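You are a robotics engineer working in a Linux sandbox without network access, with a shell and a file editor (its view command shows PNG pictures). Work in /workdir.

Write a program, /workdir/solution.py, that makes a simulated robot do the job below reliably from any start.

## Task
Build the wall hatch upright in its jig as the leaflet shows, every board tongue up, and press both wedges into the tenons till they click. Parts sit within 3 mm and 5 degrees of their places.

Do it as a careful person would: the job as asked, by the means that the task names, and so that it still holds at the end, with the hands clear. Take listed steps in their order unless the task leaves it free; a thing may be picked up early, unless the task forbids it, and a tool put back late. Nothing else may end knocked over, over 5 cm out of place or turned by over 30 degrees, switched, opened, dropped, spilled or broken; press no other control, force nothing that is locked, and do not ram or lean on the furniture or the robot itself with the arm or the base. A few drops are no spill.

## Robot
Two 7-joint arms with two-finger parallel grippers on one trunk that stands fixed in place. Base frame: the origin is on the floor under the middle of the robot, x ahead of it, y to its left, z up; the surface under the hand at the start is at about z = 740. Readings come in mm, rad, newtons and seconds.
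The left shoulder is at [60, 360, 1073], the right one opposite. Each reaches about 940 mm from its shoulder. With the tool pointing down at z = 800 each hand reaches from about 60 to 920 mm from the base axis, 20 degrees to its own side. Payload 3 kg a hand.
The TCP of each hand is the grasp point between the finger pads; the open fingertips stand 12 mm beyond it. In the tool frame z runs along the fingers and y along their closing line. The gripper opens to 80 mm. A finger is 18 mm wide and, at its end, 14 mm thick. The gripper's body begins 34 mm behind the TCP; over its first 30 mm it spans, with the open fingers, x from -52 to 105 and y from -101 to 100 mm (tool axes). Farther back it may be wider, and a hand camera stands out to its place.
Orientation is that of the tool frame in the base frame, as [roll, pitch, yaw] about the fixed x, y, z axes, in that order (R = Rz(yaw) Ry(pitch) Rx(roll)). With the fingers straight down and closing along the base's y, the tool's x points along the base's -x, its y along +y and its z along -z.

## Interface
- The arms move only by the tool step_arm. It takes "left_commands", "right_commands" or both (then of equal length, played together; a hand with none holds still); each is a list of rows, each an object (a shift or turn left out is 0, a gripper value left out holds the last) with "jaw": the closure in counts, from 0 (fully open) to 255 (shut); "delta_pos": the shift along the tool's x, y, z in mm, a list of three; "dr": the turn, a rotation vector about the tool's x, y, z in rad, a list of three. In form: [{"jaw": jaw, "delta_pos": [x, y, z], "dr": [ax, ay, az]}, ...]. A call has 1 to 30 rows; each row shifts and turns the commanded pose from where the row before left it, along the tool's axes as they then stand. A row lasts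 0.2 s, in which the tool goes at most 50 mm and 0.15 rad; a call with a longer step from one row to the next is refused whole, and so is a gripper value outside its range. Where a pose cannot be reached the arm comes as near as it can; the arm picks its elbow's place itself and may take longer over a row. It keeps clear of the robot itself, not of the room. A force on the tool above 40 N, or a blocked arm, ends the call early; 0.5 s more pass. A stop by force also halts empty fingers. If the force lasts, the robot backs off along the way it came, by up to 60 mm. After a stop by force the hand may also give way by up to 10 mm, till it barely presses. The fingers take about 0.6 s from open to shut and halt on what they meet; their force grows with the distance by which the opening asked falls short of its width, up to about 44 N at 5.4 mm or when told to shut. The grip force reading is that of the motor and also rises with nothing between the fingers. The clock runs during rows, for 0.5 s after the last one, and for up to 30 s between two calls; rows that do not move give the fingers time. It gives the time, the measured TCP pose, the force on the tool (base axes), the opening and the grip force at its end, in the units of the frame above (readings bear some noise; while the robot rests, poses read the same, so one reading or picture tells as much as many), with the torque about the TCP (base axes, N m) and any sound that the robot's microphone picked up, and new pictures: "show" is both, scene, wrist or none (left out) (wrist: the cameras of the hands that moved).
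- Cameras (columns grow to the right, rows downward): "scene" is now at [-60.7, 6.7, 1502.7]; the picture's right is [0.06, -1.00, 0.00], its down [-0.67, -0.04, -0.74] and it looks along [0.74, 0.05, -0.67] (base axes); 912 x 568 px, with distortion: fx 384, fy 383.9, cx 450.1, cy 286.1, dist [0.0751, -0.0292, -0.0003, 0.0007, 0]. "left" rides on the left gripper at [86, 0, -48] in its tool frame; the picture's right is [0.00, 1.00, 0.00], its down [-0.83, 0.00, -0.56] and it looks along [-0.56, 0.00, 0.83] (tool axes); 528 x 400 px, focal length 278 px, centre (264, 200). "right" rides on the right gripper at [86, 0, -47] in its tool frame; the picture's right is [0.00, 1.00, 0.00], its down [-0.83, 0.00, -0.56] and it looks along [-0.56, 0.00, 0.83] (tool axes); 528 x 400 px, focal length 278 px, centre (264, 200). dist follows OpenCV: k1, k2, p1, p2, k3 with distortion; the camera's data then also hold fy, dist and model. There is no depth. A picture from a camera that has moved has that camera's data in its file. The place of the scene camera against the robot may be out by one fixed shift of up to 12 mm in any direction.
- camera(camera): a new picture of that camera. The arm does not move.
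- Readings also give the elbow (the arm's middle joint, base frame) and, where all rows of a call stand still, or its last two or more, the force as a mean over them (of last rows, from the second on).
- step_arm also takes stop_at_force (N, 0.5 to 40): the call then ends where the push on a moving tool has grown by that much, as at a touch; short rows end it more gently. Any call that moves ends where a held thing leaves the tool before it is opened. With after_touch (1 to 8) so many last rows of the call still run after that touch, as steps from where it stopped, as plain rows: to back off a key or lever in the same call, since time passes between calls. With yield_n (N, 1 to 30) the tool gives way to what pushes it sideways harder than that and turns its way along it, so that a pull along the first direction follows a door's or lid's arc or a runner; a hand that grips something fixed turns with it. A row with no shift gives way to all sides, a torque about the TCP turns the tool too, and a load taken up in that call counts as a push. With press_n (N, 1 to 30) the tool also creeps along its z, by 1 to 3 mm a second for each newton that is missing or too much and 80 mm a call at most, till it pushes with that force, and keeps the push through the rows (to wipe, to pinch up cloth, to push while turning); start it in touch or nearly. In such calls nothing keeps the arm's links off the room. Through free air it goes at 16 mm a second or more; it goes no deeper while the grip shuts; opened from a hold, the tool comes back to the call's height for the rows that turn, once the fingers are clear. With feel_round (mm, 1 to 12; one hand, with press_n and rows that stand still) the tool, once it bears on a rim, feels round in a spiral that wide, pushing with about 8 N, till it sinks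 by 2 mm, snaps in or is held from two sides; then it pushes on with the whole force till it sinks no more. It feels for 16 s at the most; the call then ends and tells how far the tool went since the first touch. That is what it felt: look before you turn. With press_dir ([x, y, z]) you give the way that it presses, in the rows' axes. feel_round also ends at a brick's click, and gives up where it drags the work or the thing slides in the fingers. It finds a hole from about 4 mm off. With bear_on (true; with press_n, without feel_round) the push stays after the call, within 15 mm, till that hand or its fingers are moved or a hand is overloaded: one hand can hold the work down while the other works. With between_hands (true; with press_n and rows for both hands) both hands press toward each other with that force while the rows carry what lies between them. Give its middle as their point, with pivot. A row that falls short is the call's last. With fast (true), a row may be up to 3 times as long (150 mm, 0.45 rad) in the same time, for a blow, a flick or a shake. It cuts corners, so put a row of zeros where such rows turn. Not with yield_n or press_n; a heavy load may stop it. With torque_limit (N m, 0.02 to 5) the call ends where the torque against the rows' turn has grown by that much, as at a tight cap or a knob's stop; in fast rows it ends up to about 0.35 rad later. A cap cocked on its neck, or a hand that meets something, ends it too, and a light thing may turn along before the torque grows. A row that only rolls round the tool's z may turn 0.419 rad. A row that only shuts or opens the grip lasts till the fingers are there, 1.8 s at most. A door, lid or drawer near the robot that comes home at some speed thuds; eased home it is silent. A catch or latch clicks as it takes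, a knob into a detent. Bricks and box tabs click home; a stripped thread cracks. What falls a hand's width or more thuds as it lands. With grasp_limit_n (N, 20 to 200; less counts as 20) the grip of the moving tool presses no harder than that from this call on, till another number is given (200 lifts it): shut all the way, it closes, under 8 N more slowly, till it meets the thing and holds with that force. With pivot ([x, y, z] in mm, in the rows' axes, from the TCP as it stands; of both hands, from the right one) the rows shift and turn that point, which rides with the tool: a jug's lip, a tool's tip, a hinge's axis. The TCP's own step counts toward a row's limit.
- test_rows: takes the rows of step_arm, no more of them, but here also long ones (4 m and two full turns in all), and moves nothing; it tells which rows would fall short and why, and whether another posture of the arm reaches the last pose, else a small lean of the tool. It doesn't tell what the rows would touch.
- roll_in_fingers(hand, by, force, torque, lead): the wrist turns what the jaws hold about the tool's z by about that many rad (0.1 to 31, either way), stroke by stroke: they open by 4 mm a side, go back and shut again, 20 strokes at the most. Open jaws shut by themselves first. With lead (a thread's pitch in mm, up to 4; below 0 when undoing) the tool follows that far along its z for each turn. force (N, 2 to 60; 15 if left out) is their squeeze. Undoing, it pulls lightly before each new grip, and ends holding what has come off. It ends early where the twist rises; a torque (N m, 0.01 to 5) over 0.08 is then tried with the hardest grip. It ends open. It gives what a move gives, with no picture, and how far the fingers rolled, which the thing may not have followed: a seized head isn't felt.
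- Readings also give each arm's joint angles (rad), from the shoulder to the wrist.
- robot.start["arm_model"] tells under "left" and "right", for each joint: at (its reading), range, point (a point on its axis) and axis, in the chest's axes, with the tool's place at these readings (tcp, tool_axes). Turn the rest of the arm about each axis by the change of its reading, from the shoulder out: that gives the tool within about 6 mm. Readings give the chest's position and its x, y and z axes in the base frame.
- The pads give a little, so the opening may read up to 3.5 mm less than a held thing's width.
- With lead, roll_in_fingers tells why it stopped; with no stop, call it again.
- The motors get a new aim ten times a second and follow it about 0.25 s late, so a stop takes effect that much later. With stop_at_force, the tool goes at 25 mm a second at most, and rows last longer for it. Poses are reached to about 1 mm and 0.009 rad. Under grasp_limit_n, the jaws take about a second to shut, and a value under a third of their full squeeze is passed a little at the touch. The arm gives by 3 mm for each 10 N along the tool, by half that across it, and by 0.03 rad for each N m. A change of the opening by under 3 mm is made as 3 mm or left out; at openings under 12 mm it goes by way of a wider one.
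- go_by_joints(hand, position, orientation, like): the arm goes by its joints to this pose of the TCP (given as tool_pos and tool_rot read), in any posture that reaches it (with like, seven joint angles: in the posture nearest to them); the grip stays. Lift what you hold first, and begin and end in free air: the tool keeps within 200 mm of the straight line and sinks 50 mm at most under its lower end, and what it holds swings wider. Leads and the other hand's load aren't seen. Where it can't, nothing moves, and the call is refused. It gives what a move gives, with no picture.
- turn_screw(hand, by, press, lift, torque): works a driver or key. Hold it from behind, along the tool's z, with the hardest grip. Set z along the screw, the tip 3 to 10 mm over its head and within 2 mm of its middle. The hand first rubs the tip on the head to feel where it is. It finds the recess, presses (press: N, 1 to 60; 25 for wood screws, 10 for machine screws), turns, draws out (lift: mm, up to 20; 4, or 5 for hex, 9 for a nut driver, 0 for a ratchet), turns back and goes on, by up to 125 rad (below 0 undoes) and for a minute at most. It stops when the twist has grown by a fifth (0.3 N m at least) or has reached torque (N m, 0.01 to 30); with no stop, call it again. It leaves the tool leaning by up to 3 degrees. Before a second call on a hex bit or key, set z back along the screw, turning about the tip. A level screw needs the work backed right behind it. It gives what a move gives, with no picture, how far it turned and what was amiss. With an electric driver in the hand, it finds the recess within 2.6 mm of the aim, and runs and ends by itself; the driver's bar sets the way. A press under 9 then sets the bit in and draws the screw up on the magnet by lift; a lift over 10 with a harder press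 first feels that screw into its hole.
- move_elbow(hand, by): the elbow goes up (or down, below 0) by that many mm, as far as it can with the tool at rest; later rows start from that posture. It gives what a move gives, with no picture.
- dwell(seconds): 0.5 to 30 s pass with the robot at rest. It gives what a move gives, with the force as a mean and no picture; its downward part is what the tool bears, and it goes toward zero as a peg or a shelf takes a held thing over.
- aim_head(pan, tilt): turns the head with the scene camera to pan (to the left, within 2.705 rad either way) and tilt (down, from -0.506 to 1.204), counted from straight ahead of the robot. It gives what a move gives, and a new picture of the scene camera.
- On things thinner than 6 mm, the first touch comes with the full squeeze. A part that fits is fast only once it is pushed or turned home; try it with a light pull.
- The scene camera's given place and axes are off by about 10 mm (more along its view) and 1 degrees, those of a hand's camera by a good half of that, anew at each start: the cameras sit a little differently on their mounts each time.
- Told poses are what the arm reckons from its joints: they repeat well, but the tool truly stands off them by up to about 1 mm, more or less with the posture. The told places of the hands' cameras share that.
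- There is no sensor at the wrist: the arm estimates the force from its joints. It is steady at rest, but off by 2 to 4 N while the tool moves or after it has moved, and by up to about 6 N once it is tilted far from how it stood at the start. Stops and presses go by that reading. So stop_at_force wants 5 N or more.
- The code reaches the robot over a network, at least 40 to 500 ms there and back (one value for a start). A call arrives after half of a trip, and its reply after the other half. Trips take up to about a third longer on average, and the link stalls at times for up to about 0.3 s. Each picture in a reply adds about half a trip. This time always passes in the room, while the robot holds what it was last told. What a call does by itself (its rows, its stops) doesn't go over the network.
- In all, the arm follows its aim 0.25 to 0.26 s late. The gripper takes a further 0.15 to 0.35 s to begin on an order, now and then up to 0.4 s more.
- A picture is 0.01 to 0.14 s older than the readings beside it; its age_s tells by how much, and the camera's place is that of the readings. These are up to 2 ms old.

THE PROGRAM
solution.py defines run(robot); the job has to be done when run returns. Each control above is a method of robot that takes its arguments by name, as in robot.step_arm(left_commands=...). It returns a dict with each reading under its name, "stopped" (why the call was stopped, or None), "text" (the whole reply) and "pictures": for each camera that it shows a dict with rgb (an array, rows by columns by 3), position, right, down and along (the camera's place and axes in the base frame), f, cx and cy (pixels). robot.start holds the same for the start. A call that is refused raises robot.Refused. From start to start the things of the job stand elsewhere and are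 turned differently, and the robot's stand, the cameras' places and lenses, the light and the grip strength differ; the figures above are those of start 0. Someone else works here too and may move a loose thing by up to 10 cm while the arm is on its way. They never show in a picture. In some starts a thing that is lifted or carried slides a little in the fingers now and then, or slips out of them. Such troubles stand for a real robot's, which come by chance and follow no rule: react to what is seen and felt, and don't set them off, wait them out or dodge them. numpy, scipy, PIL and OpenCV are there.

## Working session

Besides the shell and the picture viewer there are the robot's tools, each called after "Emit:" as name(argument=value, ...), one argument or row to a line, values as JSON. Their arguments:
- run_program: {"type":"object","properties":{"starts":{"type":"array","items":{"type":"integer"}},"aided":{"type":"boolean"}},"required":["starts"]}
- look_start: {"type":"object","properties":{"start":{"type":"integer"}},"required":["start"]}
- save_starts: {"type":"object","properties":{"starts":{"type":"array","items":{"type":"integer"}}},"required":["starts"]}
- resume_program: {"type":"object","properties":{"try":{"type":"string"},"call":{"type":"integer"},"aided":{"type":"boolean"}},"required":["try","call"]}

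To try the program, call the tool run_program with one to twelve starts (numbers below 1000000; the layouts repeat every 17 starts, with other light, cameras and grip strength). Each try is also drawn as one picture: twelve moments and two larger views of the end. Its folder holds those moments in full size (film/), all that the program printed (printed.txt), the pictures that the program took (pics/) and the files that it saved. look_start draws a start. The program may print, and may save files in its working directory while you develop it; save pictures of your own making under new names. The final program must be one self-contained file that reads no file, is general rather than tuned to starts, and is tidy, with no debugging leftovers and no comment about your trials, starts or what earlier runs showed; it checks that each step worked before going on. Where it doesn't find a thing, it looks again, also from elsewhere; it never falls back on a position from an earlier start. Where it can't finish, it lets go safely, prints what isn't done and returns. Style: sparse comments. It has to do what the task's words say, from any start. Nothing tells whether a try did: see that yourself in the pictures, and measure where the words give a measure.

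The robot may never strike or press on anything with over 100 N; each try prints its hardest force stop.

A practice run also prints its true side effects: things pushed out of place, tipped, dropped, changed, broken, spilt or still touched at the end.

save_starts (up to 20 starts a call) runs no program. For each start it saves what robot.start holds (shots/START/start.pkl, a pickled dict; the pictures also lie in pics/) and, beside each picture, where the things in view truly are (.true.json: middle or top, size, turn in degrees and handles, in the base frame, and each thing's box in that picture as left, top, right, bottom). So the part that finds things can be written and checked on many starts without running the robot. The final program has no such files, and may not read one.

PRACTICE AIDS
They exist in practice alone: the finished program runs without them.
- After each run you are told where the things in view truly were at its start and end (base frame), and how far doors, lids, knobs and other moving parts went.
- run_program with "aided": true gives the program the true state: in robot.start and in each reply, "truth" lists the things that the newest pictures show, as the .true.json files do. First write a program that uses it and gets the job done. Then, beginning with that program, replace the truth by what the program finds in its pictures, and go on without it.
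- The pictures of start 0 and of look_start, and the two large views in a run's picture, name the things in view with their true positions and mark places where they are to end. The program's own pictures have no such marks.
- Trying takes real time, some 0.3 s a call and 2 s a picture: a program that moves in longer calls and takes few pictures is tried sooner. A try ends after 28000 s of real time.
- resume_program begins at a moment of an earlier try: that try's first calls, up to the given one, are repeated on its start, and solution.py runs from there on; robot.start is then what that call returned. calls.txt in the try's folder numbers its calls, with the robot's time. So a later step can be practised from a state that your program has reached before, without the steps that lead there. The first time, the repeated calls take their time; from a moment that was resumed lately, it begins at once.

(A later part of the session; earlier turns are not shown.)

Emit:
run_program(
  starts=[2,3,4,5,6,7,8,9,10,11,12,13],
  aided=true,
)

```text
start 2: the program crashed; ended at 48 s after 31 calls; force stops 0; side effects: none; picture: runs/013_start2/film.png
truly, at the start (base frame, mm): tongued rail middle [792.0, 208.0, 760.0], turned -3.0 degrees; grooved rail middle [812.0, 453.0, 757.0], turned 14.0 degrees; grooved stile middle [785.0, 274.0, 753.0], turned -90.0 degrees; grooved stile middle [832.0, 360.0, 753.0], turned -85.0 degrees; pale hatch board middle [645.0, -305.0, 769.0], turned -90.0 degrees; pale hatch board middle [695.0, -305.0, 769.0], turned -90.0 degrees; pale hatch board middle [795.0, -305.0, 769.0], turned -90.0 degrees; pale hatch board middle [845.0, -305.0, 769.0], turned -90.0 degrees; slotted hatch board middle [745.0,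 -305.0, 769.0], turned -90.0 degrees; pale hatch board middle [895.0, -305.0, 769.0], turned -90.0 degrees; tenon wedge middle [660.0, 25.0, 765.0], turned -90.0 degrees; tenon wedge middle [660.0, -25.0, 765.0], turned -90.0 degrees
truly, at the end (base frame, mm): tongued rail middle [792.0, 208.0, 760.0], turned -3.0 degrees; grooved rail middle [812.0, 453.0, 757.0], turned 14.0 degrees; grooved stile middle [785.0, 274.0, 753.0], turned -90.0 degrees; grooved stile middle [832.0, 360.0, 753.0], turned -85.0 degrees; pale hatch board middle [645.0, -305.0, 769.0], turned -90.0 degrees; pale hatch board middle [695.0, -305.0, 769.0], turned -90.0 degrees; pale hatch board middle [795.0, -305.0, 769.0], turned -90.0 degrees; pale hatch board middle [845.0, -305.0, 769.0], turned -90.0 degrees; slotted hatch board middle [745.0, -305.0, 769.0], turned -90.0 degrees; pale hatch board middle [895.0, -305.0, 769.0], turned -90.0 degrees; tenon wedge middle [660.0, 25.0, 765.0], turned -90.0 degrees; tenon wedge middle [660.0, -25.0, 765.0], turned -90.0 degrees
 1.0, -1.0] [ 0.47  0.7   0.06  1.36 -0.05  1.06  0.54] dq 0.00 
15 23.0 l J [730.9  45.4 951.7] [-0.1  0.7  0.4] w 79.9 [0.9, -0.5, -0.2] [0.26 0.57 0.17 1.71 0.79 0.54 1.25] dq 0.03 
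17 26.0 l J [605.1 -35.6 867.6] [-0.6 -0.1 -0.2] w 79.9 [1.1, 0.4, 2.5] [ 0.54  0.65  0.12  1.66 -0.19  0.89  0.45] dq 0.01 
18 28.1 l J [596.8 -61.9 884.8] [-0.1 -0.2 -0.7] w 79.9 [0.6, 0.5, 0.0] [ 0.82  0.73  0.07  1.62 -1.16  1.23 -0.35] dq 0.01 
19 29.8 l J [619.4 -76.  864.6] [-0.5 -0.   0.1] w 79.9 [0.7, 0.1, -1.1] [ 0.92  0.84 -0.01  1.64 -1.62  1.28 -0.68] dq 0.01 
21 32.6 l J [ 686.6  230.9 1045.5] [-0.1 -0.  -0.3] w 79.9 [0.5, 0.4, 0.0] [ 0.14  0.14 -0.04  2.2  -1.06  0.09 -2.  ] dq 0.04 
23 35.5 l J [ 687.2  380.9 1045.3] [ 0.5 -0.  -0.5] w 79.9 [1.3, 0.3, 0.2] [-0.3   0.11  0.3   2.36  0.16 -0.09 -3.33] dq 0.05 
25 38.3 l J [600.8 226.7 939.7] [0.2 0.  0.2] w 79.9 [2.0, -0.8, 0.8] [ 0.09  0.14  0.17  2.34 -0.77  0.47 -2.01] dq 0.03 
26 40.9 l J [607.3 196.9 976.5] [-0.4 -0.1  0.4] w 79.9 [0.8, 0.3, -1.4] [ 0.36  0.18  0.16  2.32 -1.71  1.04 -0.69] dq 0.05 
28 43.4 l J [522.  344.4 900.6] [ 0.1 -0.1  0.3] w 79.9 [-0.6, -0.5, 2.0] [ 0.14  0.2   0.06  2.29 -0.59  1.07 -0.23] dq 0.02 
29 45.8 l J [519.5 347.4 895.6] [-0.4 -0.2 -0.4] w 79.9 [0.8, 0.9, 0.0] [-0.1   0.22 -0.02  2.27  0.5   1.09  0.26] dq 0.06 
30 48.1 l J [633.2 473.  976.1] [ 0.1 -0.2 -0. ] w 79.9 [0.9, -0.1, -2.4] [-0.28  0.23 -0.17  2.25  1.63  1.11  0.72] dq 0.05 
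Traceback (most recent call last):
  File "solution.py", line 904, in run
    Job(robot).build()
    ~~~~~~~~~~~~~~~~^^
  File "solution.py", line 883, in build
    self.survey()
    ~~~~~~~~~~~^^
  File "solution.py", line 723, in survey
    self.face(a, np.array([1110, 390, 870.]), 0, 25, 300, (0,)); self.shot(a.name, 'leaflet')
    ~~~~~~~~~^^^^^^^^^^^^^^^^^^^^^^^^^^^^^^^^^^^^^^^^^^^^^^^^^^
  File "solution.py", line 655, in face
    self.visit(arm, np.array([aimed(target + distance * way, -way, -Z) @ turn(Z, roll) @ inv(arm.mount) for roll in rolls]))
    ~~~~~~~~~~^^^^^^^^^^^^^^^^^^^^^^^^^^^^^^^^^^^^^^^^^^^^^^^^^^^^^^^^^^^^^^^^^^^^^^^^^^^^^^^^^^^^^^^^^^^^^^^^^^^^^^^^^^^^^^
  File "solution.py", line 641, in visit
    raise Trouble(f'the {arm.name} arm can not get there')
<run_path>.Trouble: the left arm can not get there

start 3: the program crashed; ended at 51 s after 31 calls; force stops 0; side effects: none; picture: runs/013_start3/film.png
truly, at the start (base frame, mm): tongued rail middle [733.0, 212.0, 760.0], turned -4.0 degrees; grooved rail middle [752.0, 451.0, 757.0], turned -10.0 degrees; grooved stile middle [771.0, 276.0, 753.0], turned -90.0 degrees; grooved stile middle [766.0, 364.0, 753.0], turned -92.0 degrees; pale hatch board middle [645.0, -305.0, 769.0], turned -90.0 degrees; pale hatch board middle [695.0, -305.0, 769.0], turned -90.0 degrees; pale hatch board middle [795.0, -305.0, 769.0], turned -90.0 degrees; pale hatch board middle [845.0, -305.0, 769.0], turned -90.0 degrees; slotted hatch board middle [745.0, -305.0, 769.0], turned -90.0 degrees; pale hatch board middle [895.0, -305.0, 769.0], turned -90.0 degrees; tenon wedge middle [660.0, 25.0, 765.0], turned -90.0 degrees; tenon wedge middle [660.0, -25.0, 765.0], turned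 -90.0 degrees
truly, at the end (base frame, mm): tongued rail middle [733.0, 212.0, 760.0], turned -4.0 degrees; grooved rail middle [752.0, 451.0, 757.0], turned -10.0 degrees; grooved stile middle [771.0, 276.0, 753.0], turned -90.0 degrees; grooved stile middle [766.0, 364.0, 753.0], turned -92.0 degrees; pale hatch board middle [645.0, -305.0, 769.0], turned -90.0 degrees; pale hatch board middle [695.0, -305.0, 769.0], turned -90.0 degrees; pale hatch board middle [795.0, -305.0, 769.0], turned -90.0 degrees; pale hatch board middle [845.0, -305.0, 769.0], turned -90.0 degrees; slotted hatch board middle [745.0, -305.0, 769.0], turned -90.0 degrees; pale hatch board middle [895.0, -305.0, 769.0], turned -90.0 degrees; tenon wedge middle [660.0, 25.0, 765.0], turned -90.0 degrees; tenon wedge middle [660.0, -25.0, 765.0], turned -90.0 degrees
 1.4, 0.0] [ 0.48  0.7   0.04  1.36 -0.05  1.06  0.54] dq 0.02 
15 25.1 l J [731.3  44.1 951.3] [ 0.3 -0.2  0.2] w 79.9 [0.3, 1.9, 2.7] [0.26 0.57 0.15 1.7  0.79 0.55 1.25] dq 0.01 
17 28.0 l J [607.2 -34.3 867.2] [ 0.5 -0.3 -0.5] w 79.9 [0.5, 0.2, 0.5] [ 0.55  0.65  0.11  1.66 -0.19  0.9   0.45] dq 0.01 
18 30.2 l J [597.7 -61.4 886.3] [-0.1 -0.4  0.2] w 79.9 [1.5, -0.6, -3.1] [ 0.82  0.73  0.07  1.62 -1.17  1.23 -0.34] dq 0.01 
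19 31.7 l J [620.2 -76.4 864.4] [-0.2 -0.6 -0.3] w 79.9 [0.8, -0.7, -3.5] [ 0.91  0.84 -0.01  1.64 -1.63  1.28 -0.68] dq 0.01 
21 34.6 l J [ 687.3  231.3 1045.7] [0.1 0.4 0.1] w 79.9 [1.1, 0.0, -2.1] [ 0.15  0.14 -0.04  2.2  -1.05  0.08 -2.01] dq 0.03 
23 37.6 l J [ 687.4  380.5 1045.9] [ 0.2 -0.4  0.3] w 79.9 [1.3, 0.4, -1.2] [-0.34  0.11  0.34  2.36  0.17 -0.1  -3.34] dq 0.05 
25 40.5 l J [600.9 225.1 939.4] [ 0.4 -0.3 -0.2] w 79.9 [1.1, 0.9, -2.0] [ 0.1   0.14  0.16  2.34 -0.76  0.46 -2.03] dq 0.07 
26 43.2 l J [608.2 196.9 976. ] [ 0.  -0.3 -0.2] w 79.9 [-0.8, -1.4, -3.6] [ 0.38  0.18  0.14  2.32 -1.71  1.04 -0.69] dq 0.03 
28 45.8 l J [523.6 345.9 900.2] [ 0.4  0.  -0.3] w 79.9 [1.3, 0.1, 0.2] [ 0.15  0.2   0.04  2.29 -0.6   1.06 -0.22] dq 0.02 
29 48.2 l J [519.9 348.4 895.7] [-0.3 -0.5 -0.1] w 79.9 [0.4, 2.3, 1.4] [-0.08  0.21 -0.04  2.27  0.5   1.09  0.26] dq 0.06 
30 50.6 l J [633.4 472.8 976.1] [-0.  -0.  -0.1] w 79.9 [0.3, 2.4, 0.0] [-0.27  0.23 -0.18  2.24  1.62  1.11  0.73] dq 0.04 
Traceback (most recent call last):
  File "solution.py", line 904, in run
    Job(robot).build()
    ~~~~~~~~~~~~~~~~^^
  File "solution.py", line 883, in build
    self.survey()
    ~~~~~~~~~~~^^
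  File "solution.py", line 723, in survey
    self.face(a, np.array([1110, 390, 870.]), 0, 25, 300, (0,)); self.shot(a.name, 'leaflet')
    ~~~~~~~~~^^^^^^^^^^^^^^^^^^^^^^^^^^^^^^^^^^^^^^^^^^^^^^^^^^
  File "solution.py", line 655, in face
    self.visit(arm, np.array([aimed(target + distance * way, -way, -Z) @ turn(Z, roll) @ inv(arm.mount) for roll in rolls]))
    ~~~~~~~~~~^^^^^^^^^^^^^^^^^^^^^^^^^^^^^^^^^^^^^^^^^^^^^^^^^^^^^^^^^^^^^^^^^^^^^^^^^^^^^^^^^^^^^^^^^^^^^^^^^^^^^^^^^^^^^^
  File "solution.py", line 641, in visit
    raise Trouble(f'the {arm.name} arm can not get there')
<run_path>.Trouble: the left arm can not get there

start 4: the program crashed; ended at 56 s after 31 calls; force stops 0; side effects: none; picture: runs/013_start4/film.png
truly, at the start (base frame, mm): tongued rail middle [738.0, 192.0, 760.0], turned 14.0 degrees; grooved rail middle [758.0, 421.0, 757.0], turned 9.0 degrees; grooved stile middle [748.0, 279.0, 753.0], turned -87.0 degrees; grooved stile middle [778.0, 351.0, 753.0], turned -90.0 degrees; pale hatch board middle [645.0, -305.0, 769.0], turned -90.0 degrees; pale hatch board middle [695.0, -305.0, 769.0], turned -90.0 degrees; pale hatch board middle [795.0, -305.0, 769.0], turned -90.0 degrees; pale hatch board middle [845.0, -305.0, 769.0], turned -90.0 degrees; slotted hatch board middle [745.0, -305.0, 769.0], turned -90.0 degrees; pale hatch board middle [895.0, -305.0, 769.0], turned -90.0 degrees; tenon wedge middle [660.0, 25.0, 765.0], turned -90.0 degrees; tenon wedge middle [660.0, -25.0, 765.0], turned -90.0 degrees
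truly, at the end (base frame, mm): tongued rail middle [738.0, 192.0, 760.0], turned 14.0 degrees; grooved rail middle [758.0, 421.0, 757.0], turned 9.0 degrees; grooved stile middle [748.0, 279.0, 753.0], turned -87.0 degrees; grooved stile middle [778.0, 351.0, 753.0], turned -90.0 degrees; pale hatch board middle [645.0, -305.0, 769.0], turned -90.0 degrees; pale hatch board middle [695.0, -305.0, 769.0], turned -90.0 degrees; pale hatch board middle [795.0, -305.0, 769.0], turned -90.0 degrees; pale hatch board middle [845.0, -305.0, 769.0], turned -90.0 degrees; slotted hatch board middle [745.0, -305.0, 769.0], turned -90.0 degrees; pale hatch board middle [895.0, -305.0, 769.0], turned -90.0 degrees; tenon wedge middle [660.0, 25.0, 765.0], turned -90.0 degrees; tenon wedge middle [660.0, -25.0, 765.0], turned -90.0 degrees
0.0 [0.0, 0.8, 0.6] [ 0.47  0.7   0.06  1.37 -0.05  1.06  0.54] dq 0.01 
15 27.1 l J [729.6  43.1 951. ] [-0.4 -0.3 -0.4] w 80.0 [-0.5, -1.8, 1.1] [0.26 0.57 0.17 1.71 0.79 0.54 1.25] dq 0.03 
17 30.4 l J [628.9   0.7 868.1] [ 0.1 -0.3  0.1] w 80.0 [0.2, 0.7, 0.1] [ 0.52  0.64  0.06  1.67 -0.15  0.88  0.46] dq 0.01 
18 32.6 l J [641.9  15.7 891.3] [ 0.4 -0.1  0.4] w 80.0 [0.6, 1.5, 1.1] [ 0.78  0.71 -0.03  1.63 -1.09  1.22 -0.32] dq 0.00 
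19 34.4 l J [620.8 -76.5 865. ] [-0.1  0.  -0.6] w 80.0 [0.0, 0.6, 2.4] [ 0.92  0.84 -0.01  1.63 -1.63  1.28 -0.68] dq 0.01 
21 37.9 l J [ 687.8  230.4 1046.7] [-0.1  0.4  0.4] w 80.0 [0.3, 0.6, 0.9] [ 0.15  0.14 -0.04  2.2  -1.05  0.08 -2.01] dq 0.03 
23 41.3 l J [ 688.1  381.  1046.5] [0.2 1.  0.2] w 80.0 [-0.4, 0.3, 1.2] [-0.3   0.11  0.3   2.35  0.15 -0.09 -3.32] dq 0.06 
25 44.6 l J [602.2 227.4 941.1] [0.2 0.3 0.4] w 80.0 [0.6, 0.6, 0.5] [ 0.11  0.14  0.15  2.33 -0.76  0.47 -2.02] dq 0.06 
26 47.4 l J [609.  196.5 977.2] [ 0.  -0.2  0.1] w 80.0 [-0.1, 1.2, 1.2] [ 0.38  0.18  0.14  2.32 -1.71  1.04 -0.7 ] dq 0.03 
28 50.5 l J [524.2 345.4 901.5] [0.4 0.5 0.2] w 80.0 [1.3, 1.5, 0.4] [ 0.16  0.19  0.04  2.29 -0.59  1.06 -0.22] dq 0.02 
29 53.0 l J [520.8 347.8 896.4] [ 0.1 -0.3 -0.4] w 80.0 [0.5, -0.7, -0.8] [-0.08  0.21 -0.04  2.27  0.51  1.08  0.26] dq 0.05 
30 55.5 l J [633.2 472.2 977. ] [ 0.2  0.2 -0.1] w 80.0 [0.8, -2.0, 0.7] [-0.26  0.23 -0.18  2.25  1.63  1.11  0.72] dq 0.03 
Traceback (most recent call last):
  File "solution.py", line 904, in run
    Job(robot).build()
    ~~~~~~~~~~~~~~~~^^
  File "solution.py", line 883, in build
    self.survey()
    ~~~~~~~~~~~^^
  File "solution.py", line 723, in survey
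    self.face(a, np.array([1110, 390, 870.]), 0, 25, 300, (0,)); self.shot(a.name, 'leaflet')
    ~~~~~~~~~^^^^^^^^^^^^^^^^^^^^^^^^^^^^^^^^^^^^^^^^^^^^^^^^^^
  File "solution.py", line 655, in face
    self.visit(arm, np.array([aimed(target + distance * way, -way, -Z) @ turn(Z, roll) @ inv(arm.mount) for roll in rolls]))
    ~~~~~~~~~~^^^^^^^^^^^^^^^^^^^^^^^^^^^^^^^^^^^^^^^^^^^^^^^^^^^^^^^^^^^^^^^^^^^^^^^^^^^^^^^^^^^^^^^^^^^^^^^^^^^^^^^^^^^^^^
  File "solution.py", line 641, in visit
    raise Trouble(f'the {arm.name} arm can not get there')
<run_path>.Trouble: the left arm can not get there

start 5: the program crashed; ended at 49 s after 31 calls; force stops 0; side effects: none; picture: runs/013_start5/film.png
truly, at the start (base frame, mm): tongued rail middle [794.0, 198.0, 760.0], turned 2.0 degrees; grooved rail middle [735.0, 427.0, 757.0], turned 13.0 degrees; grooved stile middle [780.0, 264.0, 753.0], turned -92.0 degrees; grooved stile middle [781.0, 324.0, 753.0], turned -91.0 degrees; pale hatch board middle [645.0, -305.0, 769.0], turned -90.0 degrees; pale hatch board middle [695.0, -305.0, 769.0], turned -90.0 degrees; pale hatch board middle [795.0, -305.0, 769.0], turned -90.0 degrees; pale hatch board middle [845.0, -305.0, 769.0], turned -90.0 degrees; slotted hatch board middle [745.0, -305.0, 769.0], turned -90.0 degrees; pale hatch board middle [895.0, -305.0, 769.0], turned -90.0 degrees; tenon wedge middle [660.0, 25.0, 765.0], turned -90.0 degrees; tenon wedge middle [660.0, -25.0, 765.0], turned -90.0 degrees
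truly, at the end (base frame, mm): tongued rail middle [794.0, 198.0, 760.0], turned 2.0 degrees; grooved rail middle [735.0, 427.0, 757.0], turned 13.0 degrees; grooved stile middle [780.0, 264.0, 753.0], turned -92.0 degrees; grooved stile middle [781.0, 324.0, 753.0], turned -91.0 degrees; pale hatch board middle [645.0, -305.0, 769.0], turned -90.0 degrees; pale hatch board middle [695.0, -305.0, 769.0], turned -90.0 degrees; pale hatch board middle [795.0, -305.0, 769.0], turned -90.0 degrees; pale hatch board middle [845.0, -305.0, 769.0], turned -90.0 degrees; slotted hatch board middle [745.0, -305.0, 769.0], turned -90.0 degrees; pale hatch board middle [895.0, -305.0, 769.0], turned -90.0 degrees; tenon wedge middle [660.0, 25.0, 765.0], turned -90.0 degrees; tenon wedge middle [660.0, -25.0, 765.0], turned -90.0 degrees
, -0.8, 0.8] [ 0.47  0.7   0.06  1.36 -0.05  1.07  0.54] dq 0.01 
15 24.0 l J [730.7  44.6 952. ] [0.3 0.3 0.7] w 80.0 [1.6, 1.0, 0.4] [0.26 0.57 0.16 1.71 0.77 0.55 1.26] dq 0.03 
17 26.8 l J [630.2   2.9 868.7] [-0.2 -0.4  0. ] w 80.0 [0.1, 0.0, -2.0] [ 0.53  0.64  0.06  1.66 -0.16  0.89  0.47] dq 0.01 
18 28.9 l J [642.3  16.9 892. ] [0.2 0.3 0.6] w 80.0 [0.2, -1.1, -1.5] [ 0.8   0.71 -0.06  1.63 -1.08  1.21 -0.32] dq 0.03 
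19 30.6 l J [620.5 -76.6 865. ] [ 0.3 -0.2  0.1] w 80.0 [0.4, -2.8, -1.4] [ 0.91  0.84 -0.01  1.64 -1.62  1.28 -0.68] dq 0.01 
21 33.4 l J [ 686.8  230.4 1046.2] [-0.3 -0.   0.2] w 80.0 [1.1, -0.7, 0.1] [ 0.14  0.14 -0.03  2.2  -1.05  0.08 -2.01] dq 0.04 
23 36.2 l J [ 687.5  381.  1046. ] [ 0.4  0.6 -0. ] w 80.0 [-1.2, -1.8, -0.5] [-0.35  0.11  0.34  2.36  0.14 -0.09 -3.31] dq 0.09 
25 39.1 l J [601.5 226.5 940.6] [ 0.5 -0.3  0.5] w 80.0 [-0.9, -1.6, 0.4] [ 0.09  0.14  0.16  2.34 -0.76  0.46 -2.01] dq 0.06 
26 41.7 l J [608.4 196.9 976.9] [0.2 0.2 0.4] w 80.0 [-0.4, -2.3, -2.4] [ 0.37  0.18  0.15  2.32 -1.71  1.04 -0.69] dq 0.05 
28 44.2 l J [523.1 345.2 900.9] [ 0.  -0.   0.3] w 80.0 [1.7, -1.8, 0.0] [ 0.15  0.19  0.05  2.3  -0.6   1.06 -0.22] dq 0.02 
29 46.5 l J [520.3 348.3 896.5] [ 0.4 -0.1  0.4] w 80.0 [0.6, 0.0, -0.4] [-0.09  0.21 -0.03  2.27  0.5   1.08  0.27] dq 0.06 
30 48.9 l J [632.9 472.9 977.1] [0.  0.2 0.6] w 80.0 [0.2, 0.9, -0.9] [-0.28  0.23 -0.17  2.25  1.63  1.11  0.72] dq 0.04 
Traceback (most recent call last):
  File "solution.py", line 904, in run
    Job(robot).build()
    ~~~~~~~~~~~~~~~~^^
  File "solution.py", line 883, in build
    self.survey()
    ~~~~~~~~~~~^^
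  File "solution.py", line 723, in survey
    self.face(a, np.array([1110, 390, 870.]), 0, 25, 300, (0,)); self.shot(a.name, 'leaflet')
    ~~~~~~~~~^^^^^^^^^^^^^^^^^^^^^^^^^^^^^^^^^^^^^^^^^^^^^^^^^^
  File "solution.py", line 655, in face
    self.visit(arm, np.array([aimed(target + distance * way, -way, -Z) @ turn(Z, roll) @ inv(arm.mount) for roll in rolls]))
    ~~~~~~~~~~^^^^^^^^^^^^^^^^^^^^^^^^^^^^^^^^^^^^^^^^^^^^^^^^^^^^^^^^^^^^^^^^^^^^^^^^^^^^^^^^^^^^^^^^^^^^^^^^^^^^^^^^^^^^^^
  File "solution.py", line 641, in visit
    raise Trouble(f'the {arm.name} arm can not get there')
<run_path>.Trouble: the left arm can not get there

start 6: the program crashed; ended at 58 s after 31 calls; force stops 0; side effects: none; picture: runs/013_start6/film.png
truly, at the start (base frame, mm): tongued rail middle [787.0, 224.0, 760.0], turned -1.0 degrees; grooved rail middle [787.0, 427.0, 757.0], turned 8.0 degrees; grooved stile middle [778.0, 282.0, 753.0], turned -92.0 degrees; grooved stile middle [790.0, 354.0, 753.0], turned -87.0 degrees; pale hatch board middle [645.0, -305.0, 769.0], turned -90.0 degrees; pale hatch board middle [695.0, -305.0, 769.0], turned -90.0 degrees; pale hatch board middle [795.0, -305.0, 769.0], turned -90.0 degrees; pale hatch board middle [845.0, -305.0, 769.0], turned -90.0 degrees; slotted hatch board middle [745.0, -305.0, 769.0], turned -90.0 degrees; pale hatch board middle [895.0, -305.0, 769.0], turned -90.0 degrees; tenon wedge middle [660.0, 25.0, 765.0], turned -90.0 degrees; tenon wedge middle [660.0, -25.0, 765.0], turned -90.0 degrees
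truly, at the end (base frame, mm): tongued rail middle [787.0, 224.0, 760.0], turned -1.0 degrees; grooved rail middle [787.0, 427.0, 757.0], turned 8.0 degrees; grooved stile middle [778.0, 282.0, 753.0], turned -92.0 degrees; grooved stile middle [790.0, 354.0, 753.0], turned -87.0 degrees; pale hatch board middle [645.0, -305.0, 769.0], turned -90.0 degrees; pale hatch board middle [695.0, -305.0, 769.0], turned -90.0 degrees; pale hatch board middle [795.0, -305.0, 769.0], turned -90.0 degrees; pale hatch board middle [845.0, -305.0, 769.0], turned -90.0 degrees; slotted hatch board middle [745.0, -305.0, 769.0], turned -90.0 degrees; pale hatch board middle [895.0, -305.0, 769.0], turned -90.0 degrees; tenon wedge middle [660.0, 25.0, 765.0], turned -90.0 degrees; tenon wedge middle [660.0, -25.0, 765.0], turned -90.0 degrees
 -0.7] [ 0.47  0.69  0.06  1.38 -0.04  1.06  0.53] dq 0.01 
15 28.6 l J [729.1  43.7 951.5] [-0.2  0.   0.2] w 80.0 [0.7, -0.6, 1.0] [0.26 0.57 0.16 1.71 0.78 0.55 1.25] dq 0.02 
17 32.1 l J [628.9   3.  868.2] [-0.4  0.1 -0.1] w 80.0 [0.5, -0.8, 0.0] [ 0.53  0.64  0.06  1.67 -0.15  0.89  0.46] dq 0.01 
18 34.4 l J [641.9  16.9 891.7] [-0.2  0.7  0.3] w 80.0 [-1.0, -1.0, 0.2] [ 0.79  0.71 -0.05  1.63 -1.08  1.22 -0.32] dq 0.02 
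19 36.2 l J [620.5 -76.8 865. ] [-0.5  0.4 -0.5] w 80.0 [1.0, 1.1, 2.1] [ 0.92  0.84 -0.01  1.63 -1.63  1.28 -0.68] dq 0.02 
21 39.7 l J [ 687.6  230.  1045.7] [-0.1  0.6 -0.6] w 80.0 [0.8, -1.0, -0.9] [ 0.13  0.14 -0.02  2.19 -1.07  0.09 -2.  ] dq 0.05 
23 43.1 l J [ 687.8  379.7 1046. ] [ 0.1  0.3 -0.3] w 80.0 [0.1, -1.4, 1.0] [-0.27  0.1   0.26  2.35  0.15 -0.08 -3.32] dq 0.04 
25 46.4 l J [601.1 226.9 940.2] [-0.5  0.1 -0.1] w 80.0 [-0.4, 0.8, 1.5] [ 0.13  0.14  0.13  2.34 -0.76  0.47 -2.02] dq 0.06 
26 49.2 l J [609.2 196.3 977.4] [0.1 0.2 0.3] w 80.0 [-1.1, 0.6, 1.3] [ 0.4   0.18  0.12  2.32 -1.7   1.03 -0.7 ] dq 0.01 
28 52.2 l J [523.8 345.3 901.5] [-0.2  0.2 -0.1] w 80.0 [-0.9, -1.0, -0.4] [ 0.18  0.19  0.02  2.29 -0.59  1.06 -0.22] dq 0.02 
29 54.8 l J [520.6 349.2 896.6] [ 0.2  0.8 -0.1] w 80.0 [0.5, -0.2, -0.3] [-0.07  0.21 -0.06  2.27  0.51  1.09  0.26] dq 0.05 
30 57.4 l J [632.3 472.  977.3] [-0.1  0.3  0.2] w 80.0 [0.6, 0.5, 1.5] [-0.24  0.23 -0.21  2.25  1.63  1.11  0.72] dq 0.02 
Traceback (most recent call last):
  File "solution.py", line 904, in run
    Job(robot).build()
    ~~~~~~~~~~~~~~~~^^
  File "solution.py", line 883, in build
    self.survey()
    ~~~~~~~~~~~^^
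  File "solution.py", line 723, in survey
    self.face(a, np.array([1110, 390, 870.]), 0, 25, 300, (0,)); self.shot(a.name, 'leaflet')
    ~~~~~~~~~^^^^^^^^^^^^^^^^^^^^^^^^^^^^^^^^^^^^^^^^^^^^^^^^^^
  File "solution.py", line 655, in face
    self.visit(arm, np.array([aimed(target + distance * way, -way, -Z) @ turn(Z, roll) @ inv(arm.mount) for roll in rolls]))
    ~~~~~~~~~~^^^^^^^^^^^^^^^^^^^^^^^^^^^^^^^^^^^^^^^^^^^^^^^^^^^^^^^^^^^^^^^^^^^^^^^^^^^^^^^^^^^^^^^^^^^^^^^^^^^^^^^^^^^^^^
  File "solution.py", line 641, in visit
    raise Trouble(f'the {arm.name} arm can not get there')
<run_path>.Trouble: the left arm can not get there

start 7: the program crashed; ended at 57 s after 31 calls; force stops 0; side effects: none; picture: runs/013_start7/film.png
truly, at the start (base frame, mm): tongued rail middle [742.0, 194.0, 760.0], turned 1.0 degrees; grooved rail middle [736.0, 415.0, 757.0], turned 8.0 degrees; grooved stile middle [822.0, 261.0, 753.0], turned -95.0 degrees; grooved stile middle [761.0, 345.0, 753.0], turned -89.0 degrees; pale hatch board middle [645.0, -305.0, 769.0], turned -90.0 degrees; pale hatch board middle [695.0, -305.0, 769.0], turned -90.0 degrees; pale hatch board middle [795.0, -305.0, 769.0], turned -90.0 degrees; pale hatch board middle [845.0, -305.0, 769.0], turned -90.0 degrees; slotted hatch board middle [745.0, -305.0, 769.0], turned -90.0 degrees; pale hatch board middle [895.0, -305.0, 769.0], turned -90.0 degrees; tenon wedge middle [660.0, 25.0, 765.0], turned -90.0 degrees; tenon wedge middle [660.0, -25.0, 765.0], turned -90.0 degrees
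truly, at the end (base frame, mm): tongued rail middle [742.0, 194.0, 760.0], turned 1.0 degrees; grooved rail middle [736.0, 415.0, 757.0], turned 8.0 degrees; grooved stile middle [822.0, 261.0, 753.0], turned -95.0 degrees; grooved stile middle [761.0, 345.0, 753.0], turned -89.0 degrees; pale hatch board middle [645.0, -305.0, 769.0], turned -90.0 degrees; pale hatch board middle [695.0, -305.0, 769.0], turned -90.0 degrees; pale hatch board middle [795.0, -305.0, 769.0], turned -90.0 degrees; pale hatch board middle [845.0, -305.0, 769.0], turned -90.0 degrees; slotted hatch board middle [745.0, -305.0, 769.0], turned -90.0 degrees; pale hatch board middle [895.0, -305.0, 769.0], turned -90.0 degrees; tenon wedge middle [660.0, 25.0, 765.0], turned -90.0 degrees; tenon wedge middle [660.0, -25.0, 765.0], turned -90.0 degrees
 0.47  0.7   0.06  1.37 -0.05  1.06  0.54] dq 0.00 
15 27.3 l J [729.6  45.  951.1] [-0.   0.3  0.2] w 80.0 [-1.6, 1.2, 1.3] [0.25 0.57 0.17 1.71 0.78 0.54 1.25] dq 0.03 
17 30.7 l J [629.3   3.4 867.8] [ 0.1  0.6 -0.1] w 80.0 [-2.3, 0.6, -1.2] [ 0.52  0.64  0.07  1.67 -0.15  0.88  0.46] dq 0.01 
18 33.0 l J [641.8  15.6 890.8] [ 0.1 -0.5  0.5] w 80.0 [-1.5, -0.5, -1.4] [ 0.78  0.71 -0.04  1.63 -1.08  1.22 -0.33] dq 0.01 
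19 34.8 l J [620.4 -77.3 864.9] [-0.1 -0.1  0.4] w 80.0 [-0.8, -0.5, 1.2] [ 0.92  0.84 -0.01  1.64 -1.63  1.28 -0.68] dq 0.01 
21 38.2 l J [ 686.9  230.  1045.5] [ 0.1  0.4 -0.3] w 80.0 [-0.9, -0.7, 1.5] [ 0.13  0.14 -0.02  2.2  -1.07  0.08 -1.99] dq 0.05 
23 41.6 l J [ 687.   380.5 1045.7] [ 0.2  0.9 -0.1] w 80.0 [-0.4, -0.7, 3.0] [-0.26  0.1   0.26  2.35  0.19 -0.09 -3.35] dq 0.03 
25 45.0 l J [601.1 224.4 940.4] [ 0.3 -0.2  0. ] w 80.0 [-1.4, 0.1, 2.8] [ 0.11  0.14  0.15  2.34 -0.74  0.47 -2.03] dq 0.04 
26 47.9 l J [608.4 196.  976.7] [-0.1  0.1  0.5] w 80.0 [-0.8, -0.6, 1.0] [ 0.39  0.18  0.13  2.32 -1.7   1.04 -0.7 ] dq 0.02 
28 51.1 l J [523.  343.3 900.8] [-0.1 -0.2  0.2] w 80.0 [-1.9, 2.0, -0.2] [ 0.17  0.2   0.04  2.29 -0.59  1.07 -0.22] dq 0.02 
29 53.7 l J [520.6 347.3 896.2] [ 0.4 -0.1 -0.1] w 80.0 [0.0, 2.2, -0.9] [-0.07  0.21 -0.05  2.27  0.51  1.08  0.26] dq 0.05 
30 56.3 l J [632.1 472.7 976.2] [-0.1  0.5  0. ] w 80.0 [-0.6, 1.4, 1.3] [-0.25  0.23 -0.19  2.25  1.63  1.11  0.72] dq 0.02 
Traceback (most recent call last):
  File "solution.py", line 904, in run
    Job(robot).build()
    ~~~~~~~~~~~~~~~~^^
  File "solution.py", line 883, in build
    self.survey()
    ~~~~~~~~~~~^^
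  File "solution.py", line 723, in survey
    self.face(a, np.array([1110, 390, 870.]), 0, 25, 300, (0,)); self.shot(a.name, 'leaflet')
    ~~~~~~~~~^^^^^^^^^^^^^^^^^^^^^^^^^^^^^^^^^^^^^^^^^^^^^^^^^^
  File "solution.py", line 655, in face
    self.visit(arm, np.array([aimed(target + distance * way, -way, -Z) @ turn(Z, roll) @ inv(arm.mount) for roll in rolls]))
    ~~~~~~~~~~^^^^^^^^^^^^^^^^^^^^^^^^^^^^^^^^^^^^^^^^^^^^^^^^^^^^^^^^^^^^^^^^^^^^^^^^^^^^^^^^^^^^^^^^^^^^^^^^^^^^^^^^^^^^^^
  File "solution.py", line 641, in visit
    raise Trouble(f'the {arm.name} arm can not get there')
<run_path>.Trouble: the left arm can not get there

start 8: the program crashed; ended at 50 s after 31 calls; force stops 0; side effects: none; picture: runs/013_start8/film.png
truly, at the start (base frame, mm): tongued rail middle [787.0, 197.0, 760.0], turned 1.0 degrees; grooved rail middle [809.0, 436.0, 757.0], turned 7.0 degrees; grooved stile middle [791.0, 263.0, 753.0], turned -84.0 degrees; grooved stile middle [778.0, 352.0, 753.0], turned -85.0 degrees; pale hatch board middle [645.0, -305.0, 769.0], turned -90.0 degrees; pale hatch board middle [695.0, -305.0, 769.0], turned -90.0 degrees; pale hatch board middle [795.0, -305.0, 769.0], turned -90.0 degrees; pale hatch board middle [845.0, -305.0, 769.0], turned -90.0 degrees; slotted hatch board middle [745.0, -305.0, 769.0], turned -90.0 degrees; pale hatch board middle [895.0, -305.0, 769.0], turned -90.0 degrees; tenon wedge middle [660.0, 25.0, 765.0], turned -90.0 degrees; tenon wedge middle [660.0, -25.0, 765.0], turned -90.0 degrees
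truly, at the end (base frame, mm): tongued rail middle [787.0, 197.0, 760.0], turned 1.0 degrees; grooved rail middle [809.0, 436.0, 757.0], turned 7.0 degrees; grooved stile middle [791.0, 263.0, 753.0], turned -84.0 degrees; grooved stile middle [778.0, 352.0, 753.0], turned -85.0 degrees; pale hatch board middle [645.0, -305.0, 769.0], turned -90.0 degrees; pale hatch board middle [695.0, -305.0, 769.0], turned -90.0 degrees; pale hatch board middle [795.0, -305.0, 769.0], turned -90.0 degrees; pale hatch board middle [845.0, -305.0, 769.0], turned -90.0 degrees; slotted hatch board middle [745.0, -305.0, 769.0], turned -90.0 degrees; pale hatch board middle [895.0, -305.0, 769.0], turned -90.0 degrees; tenon wedge middle [660.0, 25.0, 765.0], turned -90.0 degrees; tenon wedge middle [660.0, -25.0, 765.0], turned -90.0 degrees
[ 0.47  0.7   0.06  1.36 -0.05  1.06  0.54] dq 0.00 
15 23.4 l J [729.8  45.1 950.9] [ 0.2  0.  -0. ] w 80.0 [3.1, -1.5, 0.5] [0.26 0.57 0.16 1.71 0.78 0.54 1.25] dq 0.02 
17 26.5 l J [606.4 -35.3 867.6] [ 0.3 -0.1 -0.4] w 80.0 [1.7, -0.6, 0.3] [ 0.54  0.65  0.12  1.66 -0.19  0.89  0.45] dq 0.01 
18 28.7 l J [597.4 -62.9 885.9] [ 0.  -0.   0.3] w 80.0 [-1.1, -0.7, 0.0] [ 0.84  0.73  0.04  1.61 -1.14  1.22 -0.35] dq 0.04 
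19 30.4 l J [620.9 -77.1 863.8] [ 0.6  0.2 -0.4] w 80.0 [-0.4, -2.1, -1.4] [ 0.91  0.84 -0.    1.63 -1.63  1.28 -0.68] dq 0.01 
21 33.5 l J [ 686.7  230.  1045.6] [ 0.3  0.5 -0.1] w 80.0 [0.5, -1.8, -1.8] [ 0.12  0.14 -0.01  2.2  -1.07  0.08 -1.99] dq 0.06 
23 36.5 l J [ 686.6  379.2 1046. ] [ 0.2 -0.3  0.3] w 80.0 [0.3, -2.4, -1.4] [-0.24  0.1   0.23  2.36  0.13 -0.08 -3.3 ] dq 0.04 
25 39.5 l J [601.5 226.9 940.5] [ 0.4 -0.4  0.3] w 80.0 [-0.2, -0.1, -0.7] [ 0.09  0.14  0.17  2.33 -0.79  0.48 -2.  ] dq 0.01 
26 42.1 l J [607.9 195.7 976.1] [-0.4 -0.   0.2] w 80.0 [-1.7, -0.6, -1.9] [ 0.36  0.18  0.16  2.32 -1.71  1.04 -0.7 ] dq 0.05 
28 44.8 l J [522.3 343.3 900. ] [-0.4 -0.3 -0.1] w 80.0 [0.5, -1.5, 1.5] [ 0.14  0.2   0.06  2.3  -0.59  1.06 -0.23] dq 0.02 
29 47.2 l J [520.4 347.5 896.1] [0.6 0.  0.1] w 80.0 [0.4, 0.7, -1.7] [-0.1   0.21 -0.02  2.27  0.5   1.09  0.26] dq 0.07 
30 49.6 l J [631.9 473.2 975.8] [-0.   0.8 -0.1] w 80.0 [1.5, -2.8, -2.0] [-0.27  0.23 -0.17  2.25  1.63  1.1   0.72] dq 0.04 
Traceback (most recent call last):
  File "solution.py", line 904, in run
    Job(robot).build()
    ~~~~~~~~~~~~~~~~^^
  File "solution.py", line 883, in build
    self.survey()
    ~~~~~~~~~~~^^
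  File "solution.py", line 723, in survey
    self.face(a, np.array([1110, 390, 870.]), 0, 25, 300, (0,)); self.shot(a.name, 'leaflet')
    ~~~~~~~~~^^^^^^^^^^^^^^^^^^^^^^^^^^^^^^^^^^^^^^^^^^^^^^^^^^
  File "solution.py", line 655, in face
    self.visit(arm, np.array([aimed(target + distance * way, -way, -Z) @ turn(Z, roll) @ inv(arm.mount) for roll in rolls]))
    ~~~~~~~~~~^^^^^^^^^^^^^^^^^^^^^^^^^^^^^^^^^^^^^^^^^^^^^^^^^^^^^^^^^^^^^^^^^^^^^^^^^^^^^^^^^^^^^^^^^^^^^^^^^^^^^^^^^^^^^^
  File "solution.py", line 641, in visit
    raise Trouble(f'the {arm.name} arm can not get there')
<run_path>.Trouble: the left arm can not get there

start 9: the program crashed; ended at 61 s after 30 calls; force stops 0; side effects: none; picture: runs/013_start9/film.png
truly, at the start (base frame, mm): tongued rail middle [788.0, 226.0, 760.0], turned -1.0 degrees; grooved rail middle [778.0, 432.0, 757.0], turned 11.0 degrees; grooved stile middle [787.0, 281.0, 753.0], turned -92.0 degrees; grooved stile middle [757.0, 337.0, 753.0], turned -89.0 degrees; pale hatch board middle [645.0, -305.0, 769.0], turned -90.0 degrees; pale hatch board middle [695.0, -305.0, 769.0], turned -90.0 degrees; pale hatch board middle [795.0, -305.0, 769.0], turned -90.0 degrees; pale hatch board middle [845.0, -305.0, 769.0], turned -90.0 degrees; slotted hatch board middle [745.0, -305.0, 769.0], turned -90.0 degrees; pale hatch board middle [895.0, -305.0, 769.0], turned -90.0 degrees; tenon wedge middle [660.0, 25.0, 765.0], turned -90.0 degrees; tenon wedge middle [660.0, -25.0, 765.0], turned -90.0 degrees
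truly, at the end (base frame, mm): tongued rail middle [788.0, 226.0, 760.0], turned -1.0 degrees; grooved rail middle [778.0, 432.0, 757.0], turned 11.0 degrees; grooved stile middle [787.0, 281.0, 753.0], turned -92.0 degrees; grooved stile middle [757.0, 337.0, 753.0], turned -89.0 degrees; pale hatch board middle [645.0, -305.0, 769.0], turned -90.0 degrees; pale hatch board middle [695.0, -305.0, 769.0], turned -90.0 degrees; pale hatch board middle [795.0, -305.0, 769.0], turned -90.0 degrees; pale hatch board middle [845.0, -305.0, 769.0], turned -90.0 degrees; slotted hatch board middle [745.0, -305.0, 769.0], turned -90.0 degrees; pale hatch board middle [895.0, -305.0, 769.0], turned -90.0 degrees; tenon wedge middle [660.0, 25.0, 765.0], turned -90.0 degrees; tenon wedge middle [660.0, -25.0, 765.0], turned -90.0 degrees
, 0.2, 0.2] [ 0.47  0.7   0.06  1.36 -0.05  1.07  0.54] dq 0.01 
14 28.3 l J [730.   44.1 951.2] [ 0.1  0.4 -0.2] w 80.0 [-1.4, -1.1, 0.9] [0.26 0.57 0.17 1.71 0.78 0.55 1.25] dq 0.03 
16 32.0 l J [629.7   2.3 868.3] [ 0.1 -0.4 -0.2] w 80.0 [2.1, -0.6, 2.0] [ 0.52  0.64  0.07  1.67 -0.15  0.88  0.46] dq 0.01 
17 34.5 l J [642.   16.6 891.3] [-0.1  0.2 -0.2] w 80.0 [1.6, 0.9, 2.6] [ 0.78  0.71 -0.03  1.63 -1.09  1.23 -0.32] dq 0.00 
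18 36.4 l J [621.  -77.3 865.4] [ 0.3 -0.7 -0.1] w 80.0 [0.5, 1.5, 4.2] [ 0.92  0.84 -0.01  1.63 -1.63  1.28 -0.68] dq 0.02 
20 40.2 l J [ 687.4  229.4 1046.8] [-0.3 -0.6  0.5] w 80.0 [-0.2, 0.0, 0.9] [ 0.16  0.14 -0.06  2.2  -1.05  0.08 -2.  ] dq 0.02 
22 44.1 l J [ 687.7  380.6 1046.2] [ 0.   0.6 -0.1] w 80.0 [-0.2, 0.0, 2.0] [-0.28  0.11  0.28  2.35  0.2  -0.09 -3.37] dq 0.03 
24 47.7 l J [601.5 224.1 940.5] [ 0.1 -0.6 -0.4] w 80.0 [0.7, 0.8, 1.7] [ 0.16  0.14  0.1   2.33 -0.74  0.47 -2.03] dq 0.09 
25 50.8 l J [609.1 196.9 976.9] [ 0.3  0.3 -0.2] w 80.0 [0.9, 0.8, 1.4] [ 0.34  0.18  0.18  2.32 -1.71  1.04 -0.7 ] dq 0.07 
27 54.3 l J [522.9 344.4 901. ] [-0.4  0.2  0.1] w 80.0 [1.5, 0.2, -0.9] [ 0.12  0.19  0.08  2.29 -0.6   1.07 -0.22] dq 0.03 
28 57.0 l J [520.4 348.  896.7] [-0.   0.5 -0. ] w 80.0 [0.3, -0.5, -1.3] [-0.05  0.21 -0.07  2.27  0.51  1.09  0.26] dq 0.01 
29 59.7 l J [633.3 472.7 977.5] [0.4 0.6 0.4] w 80.0 [-0.1, 0.0, 2.3] [-0.29  0.23 -0.15  2.25  1.62  1.1   0.73] dq 0.06 
Traceback (most recent call last):
  File "solution.py", line 904, in run
    Job(robot).build()
    ~~~~~~~~~~~~~~~~^^
  File "solution.py", line 883, in build
    self.survey()
    ~~~~~~~~~~~^^
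  File "solution.py", line 723, in survey
    self.face(a, np.array([1110, 390, 870.]), 0, 25, 300, (0,)); self.shot(a.name, 'leaflet')
    ~~~~~~~~~^^^^^^^^^^^^^^^^^^^^^^^^^^^^^^^^^^^^^^^^^^^^^^^^^^
  File "solution.py", line 655, in face
    self.visit(arm, np.array([aimed(target + distance * way, -way, -Z) @ turn(Z, roll) @ inv(arm.mount) for roll in rolls]))
    ~~~~~~~~~~^^^^^^^^^^^^^^^^^^^^^^^^^^^^^^^^^^^^^^^^^^^^^^^^^^^^^^^^^^^^^^^^^^^^^^^^^^^^^^^^^^^^^^^^^^^^^^^^^^^^^^^^^^^^^^
  File "solution.py", line 641, in visit
    raise Trouble(f'the {arm.name} arm can not get there')
<run_path>.Trouble: the left arm can not get there

start 10: the program crashed; ended at 51 s after 31 calls; force stops 0; side effects: none; picture: runs/013_start10/film.png
truly, at the start (base frame, mm): tongued rail middle [734.0, 207.0, 760.0], turned 4.0 degrees; grooved rail middle [780.0, 441.0, 757.0], turned -17.0 degrees; grooved stile middle [733.0, 277.0, 753.0], turned -87.0 degrees; grooved stile middle [738.0, 346.0, 753.0], turned -90.0 degrees; pale hatch board middle [645.0, -305.0, 769.0], turned -90.0 degrees; pale hatch board middle [695.0, -305.0, 769.0], turned -90.0 degrees; pale hatch board middle [795.0, -305.0, 769.0], turned -90.0 degrees; pale hatch board middle [845.0, -305.0, 769.0], turned -90.0 degrees; slotted hatch board middle [745.0, -305.0, 769.0], turned -90.0 degrees; pale hatch board middle [895.0, -305.0, 769.0], turned -90.0 degrees; tenon wedge middle [660.0, 25.0, 765.0], turned -90.0 degrees; tenon wedge middle [660.0, -25.0, 765.0], turned -90.0 degrees
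truly, at the end (base frame, mm): tongued rail middle [734.0, 207.0, 760.0], turned 4.0 degrees; grooved rail middle [780.0, 441.0, 757.0], turned -17.0 degrees; grooved stile middle [733.0, 277.0, 753.0], turned -87.0 degrees; grooved stile middle [738.0, 346.0, 753.0], turned -90.0 degrees; pale hatch board middle [645.0, -305.0, 769.0], turned -90.0 degrees; pale hatch board middle [695.0, -305.0, 769.0], turned -90.0 degrees; pale hatch board middle [795.0, -305.0, 769.0], turned -90.0 degrees; pale hatch board middle [845.0, -305.0, 769.0], turned -90.0 degrees; slotted hatch board middle [745.0, -305.0, 769.0], turned -90.0 degrees; pale hatch board middle [895.0, -305.0, 769.0], turned -90.0 degrees; tenon wedge middle [660.0, 25.0, 765.0], turned -90.0 degrees; tenon wedge middle [660.0, -25.0, 765.0], turned -90.0 degrees
7] [ 0.47  0.7   0.06  1.36 -0.05  1.06  0.54] dq 0.01 
15 25.2 l J [731.2  44.  950.7] [ 0.2 -0.2 -0.4] w 80.0 [-0.2, 0.0, 0.6] [0.26 0.57 0.16 1.7  0.78 0.55 1.25] dq 0.02 
17 28.0 l J [621.9  -2.  861.1] [ 0.1  0.1 -0.8] w 80.0 [-1.5, -0.7, 0.6] [ 0.5   0.65  0.1   1.66 -0.17  0.9   0.5 ] dq 0.01 
18 30.2 l J [632.1   9.3 876.6] [ 0.3  0.4 -0.2] w 80.0 [-1.3, 1.9, -2.4] [ 0.75  0.73  0.02  1.63 -1.11  1.24 -0.24] dq 0.03 
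19 31.7 l J [621.  -75.5 864.3] [ 0.7  0.3 -0.4] w 80.0 [-0.8, 1.8, -3.7] [ 0.92  0.84 -0.02  1.64 -1.63  1.27 -0.68] dq 0.02 
21 34.6 l J [ 687.6  231.8 1045.5] [ 0.4  0.9 -0.2] w 80.0 [0.8, 0.2, -1.1] [ 0.15  0.14 -0.05  2.19 -1.08  0.08 -1.98] dq 0.03 
23 37.6 l J [ 687.2  380.7 1045.5] [-0.  -0.2 -0.2] w 80.0 [-1.7, -0.9, -1.4] [-0.26  0.1   0.25  2.35  0.17 -0.08 -3.33] dq 0.01 
25 40.5 l J [601.1 227.7 940.1] [0.4 0.4 0.4] w 80.0 [1.1, 1.3, 0.1] [ 0.16  0.14  0.1   2.34 -0.76  0.47 -2.02] dq 0.08 
26 43.1 l J [608.3 197.4 976.2] [ 0.2  0.1 -0.1] w 80.0 [-0.8, 1.0, -1.9] [ 0.43  0.17  0.09  2.32 -1.7   1.03 -0.7 ] dq 0.02 
28 45.7 l J [524.  345.8 900.6] [-0.   0.1 -0.3] w 80.0 [-1.0, 0.9, -0.6] [ 0.2   0.2  -0.01  2.29 -0.59  1.06 -0.22] dq 0.01 
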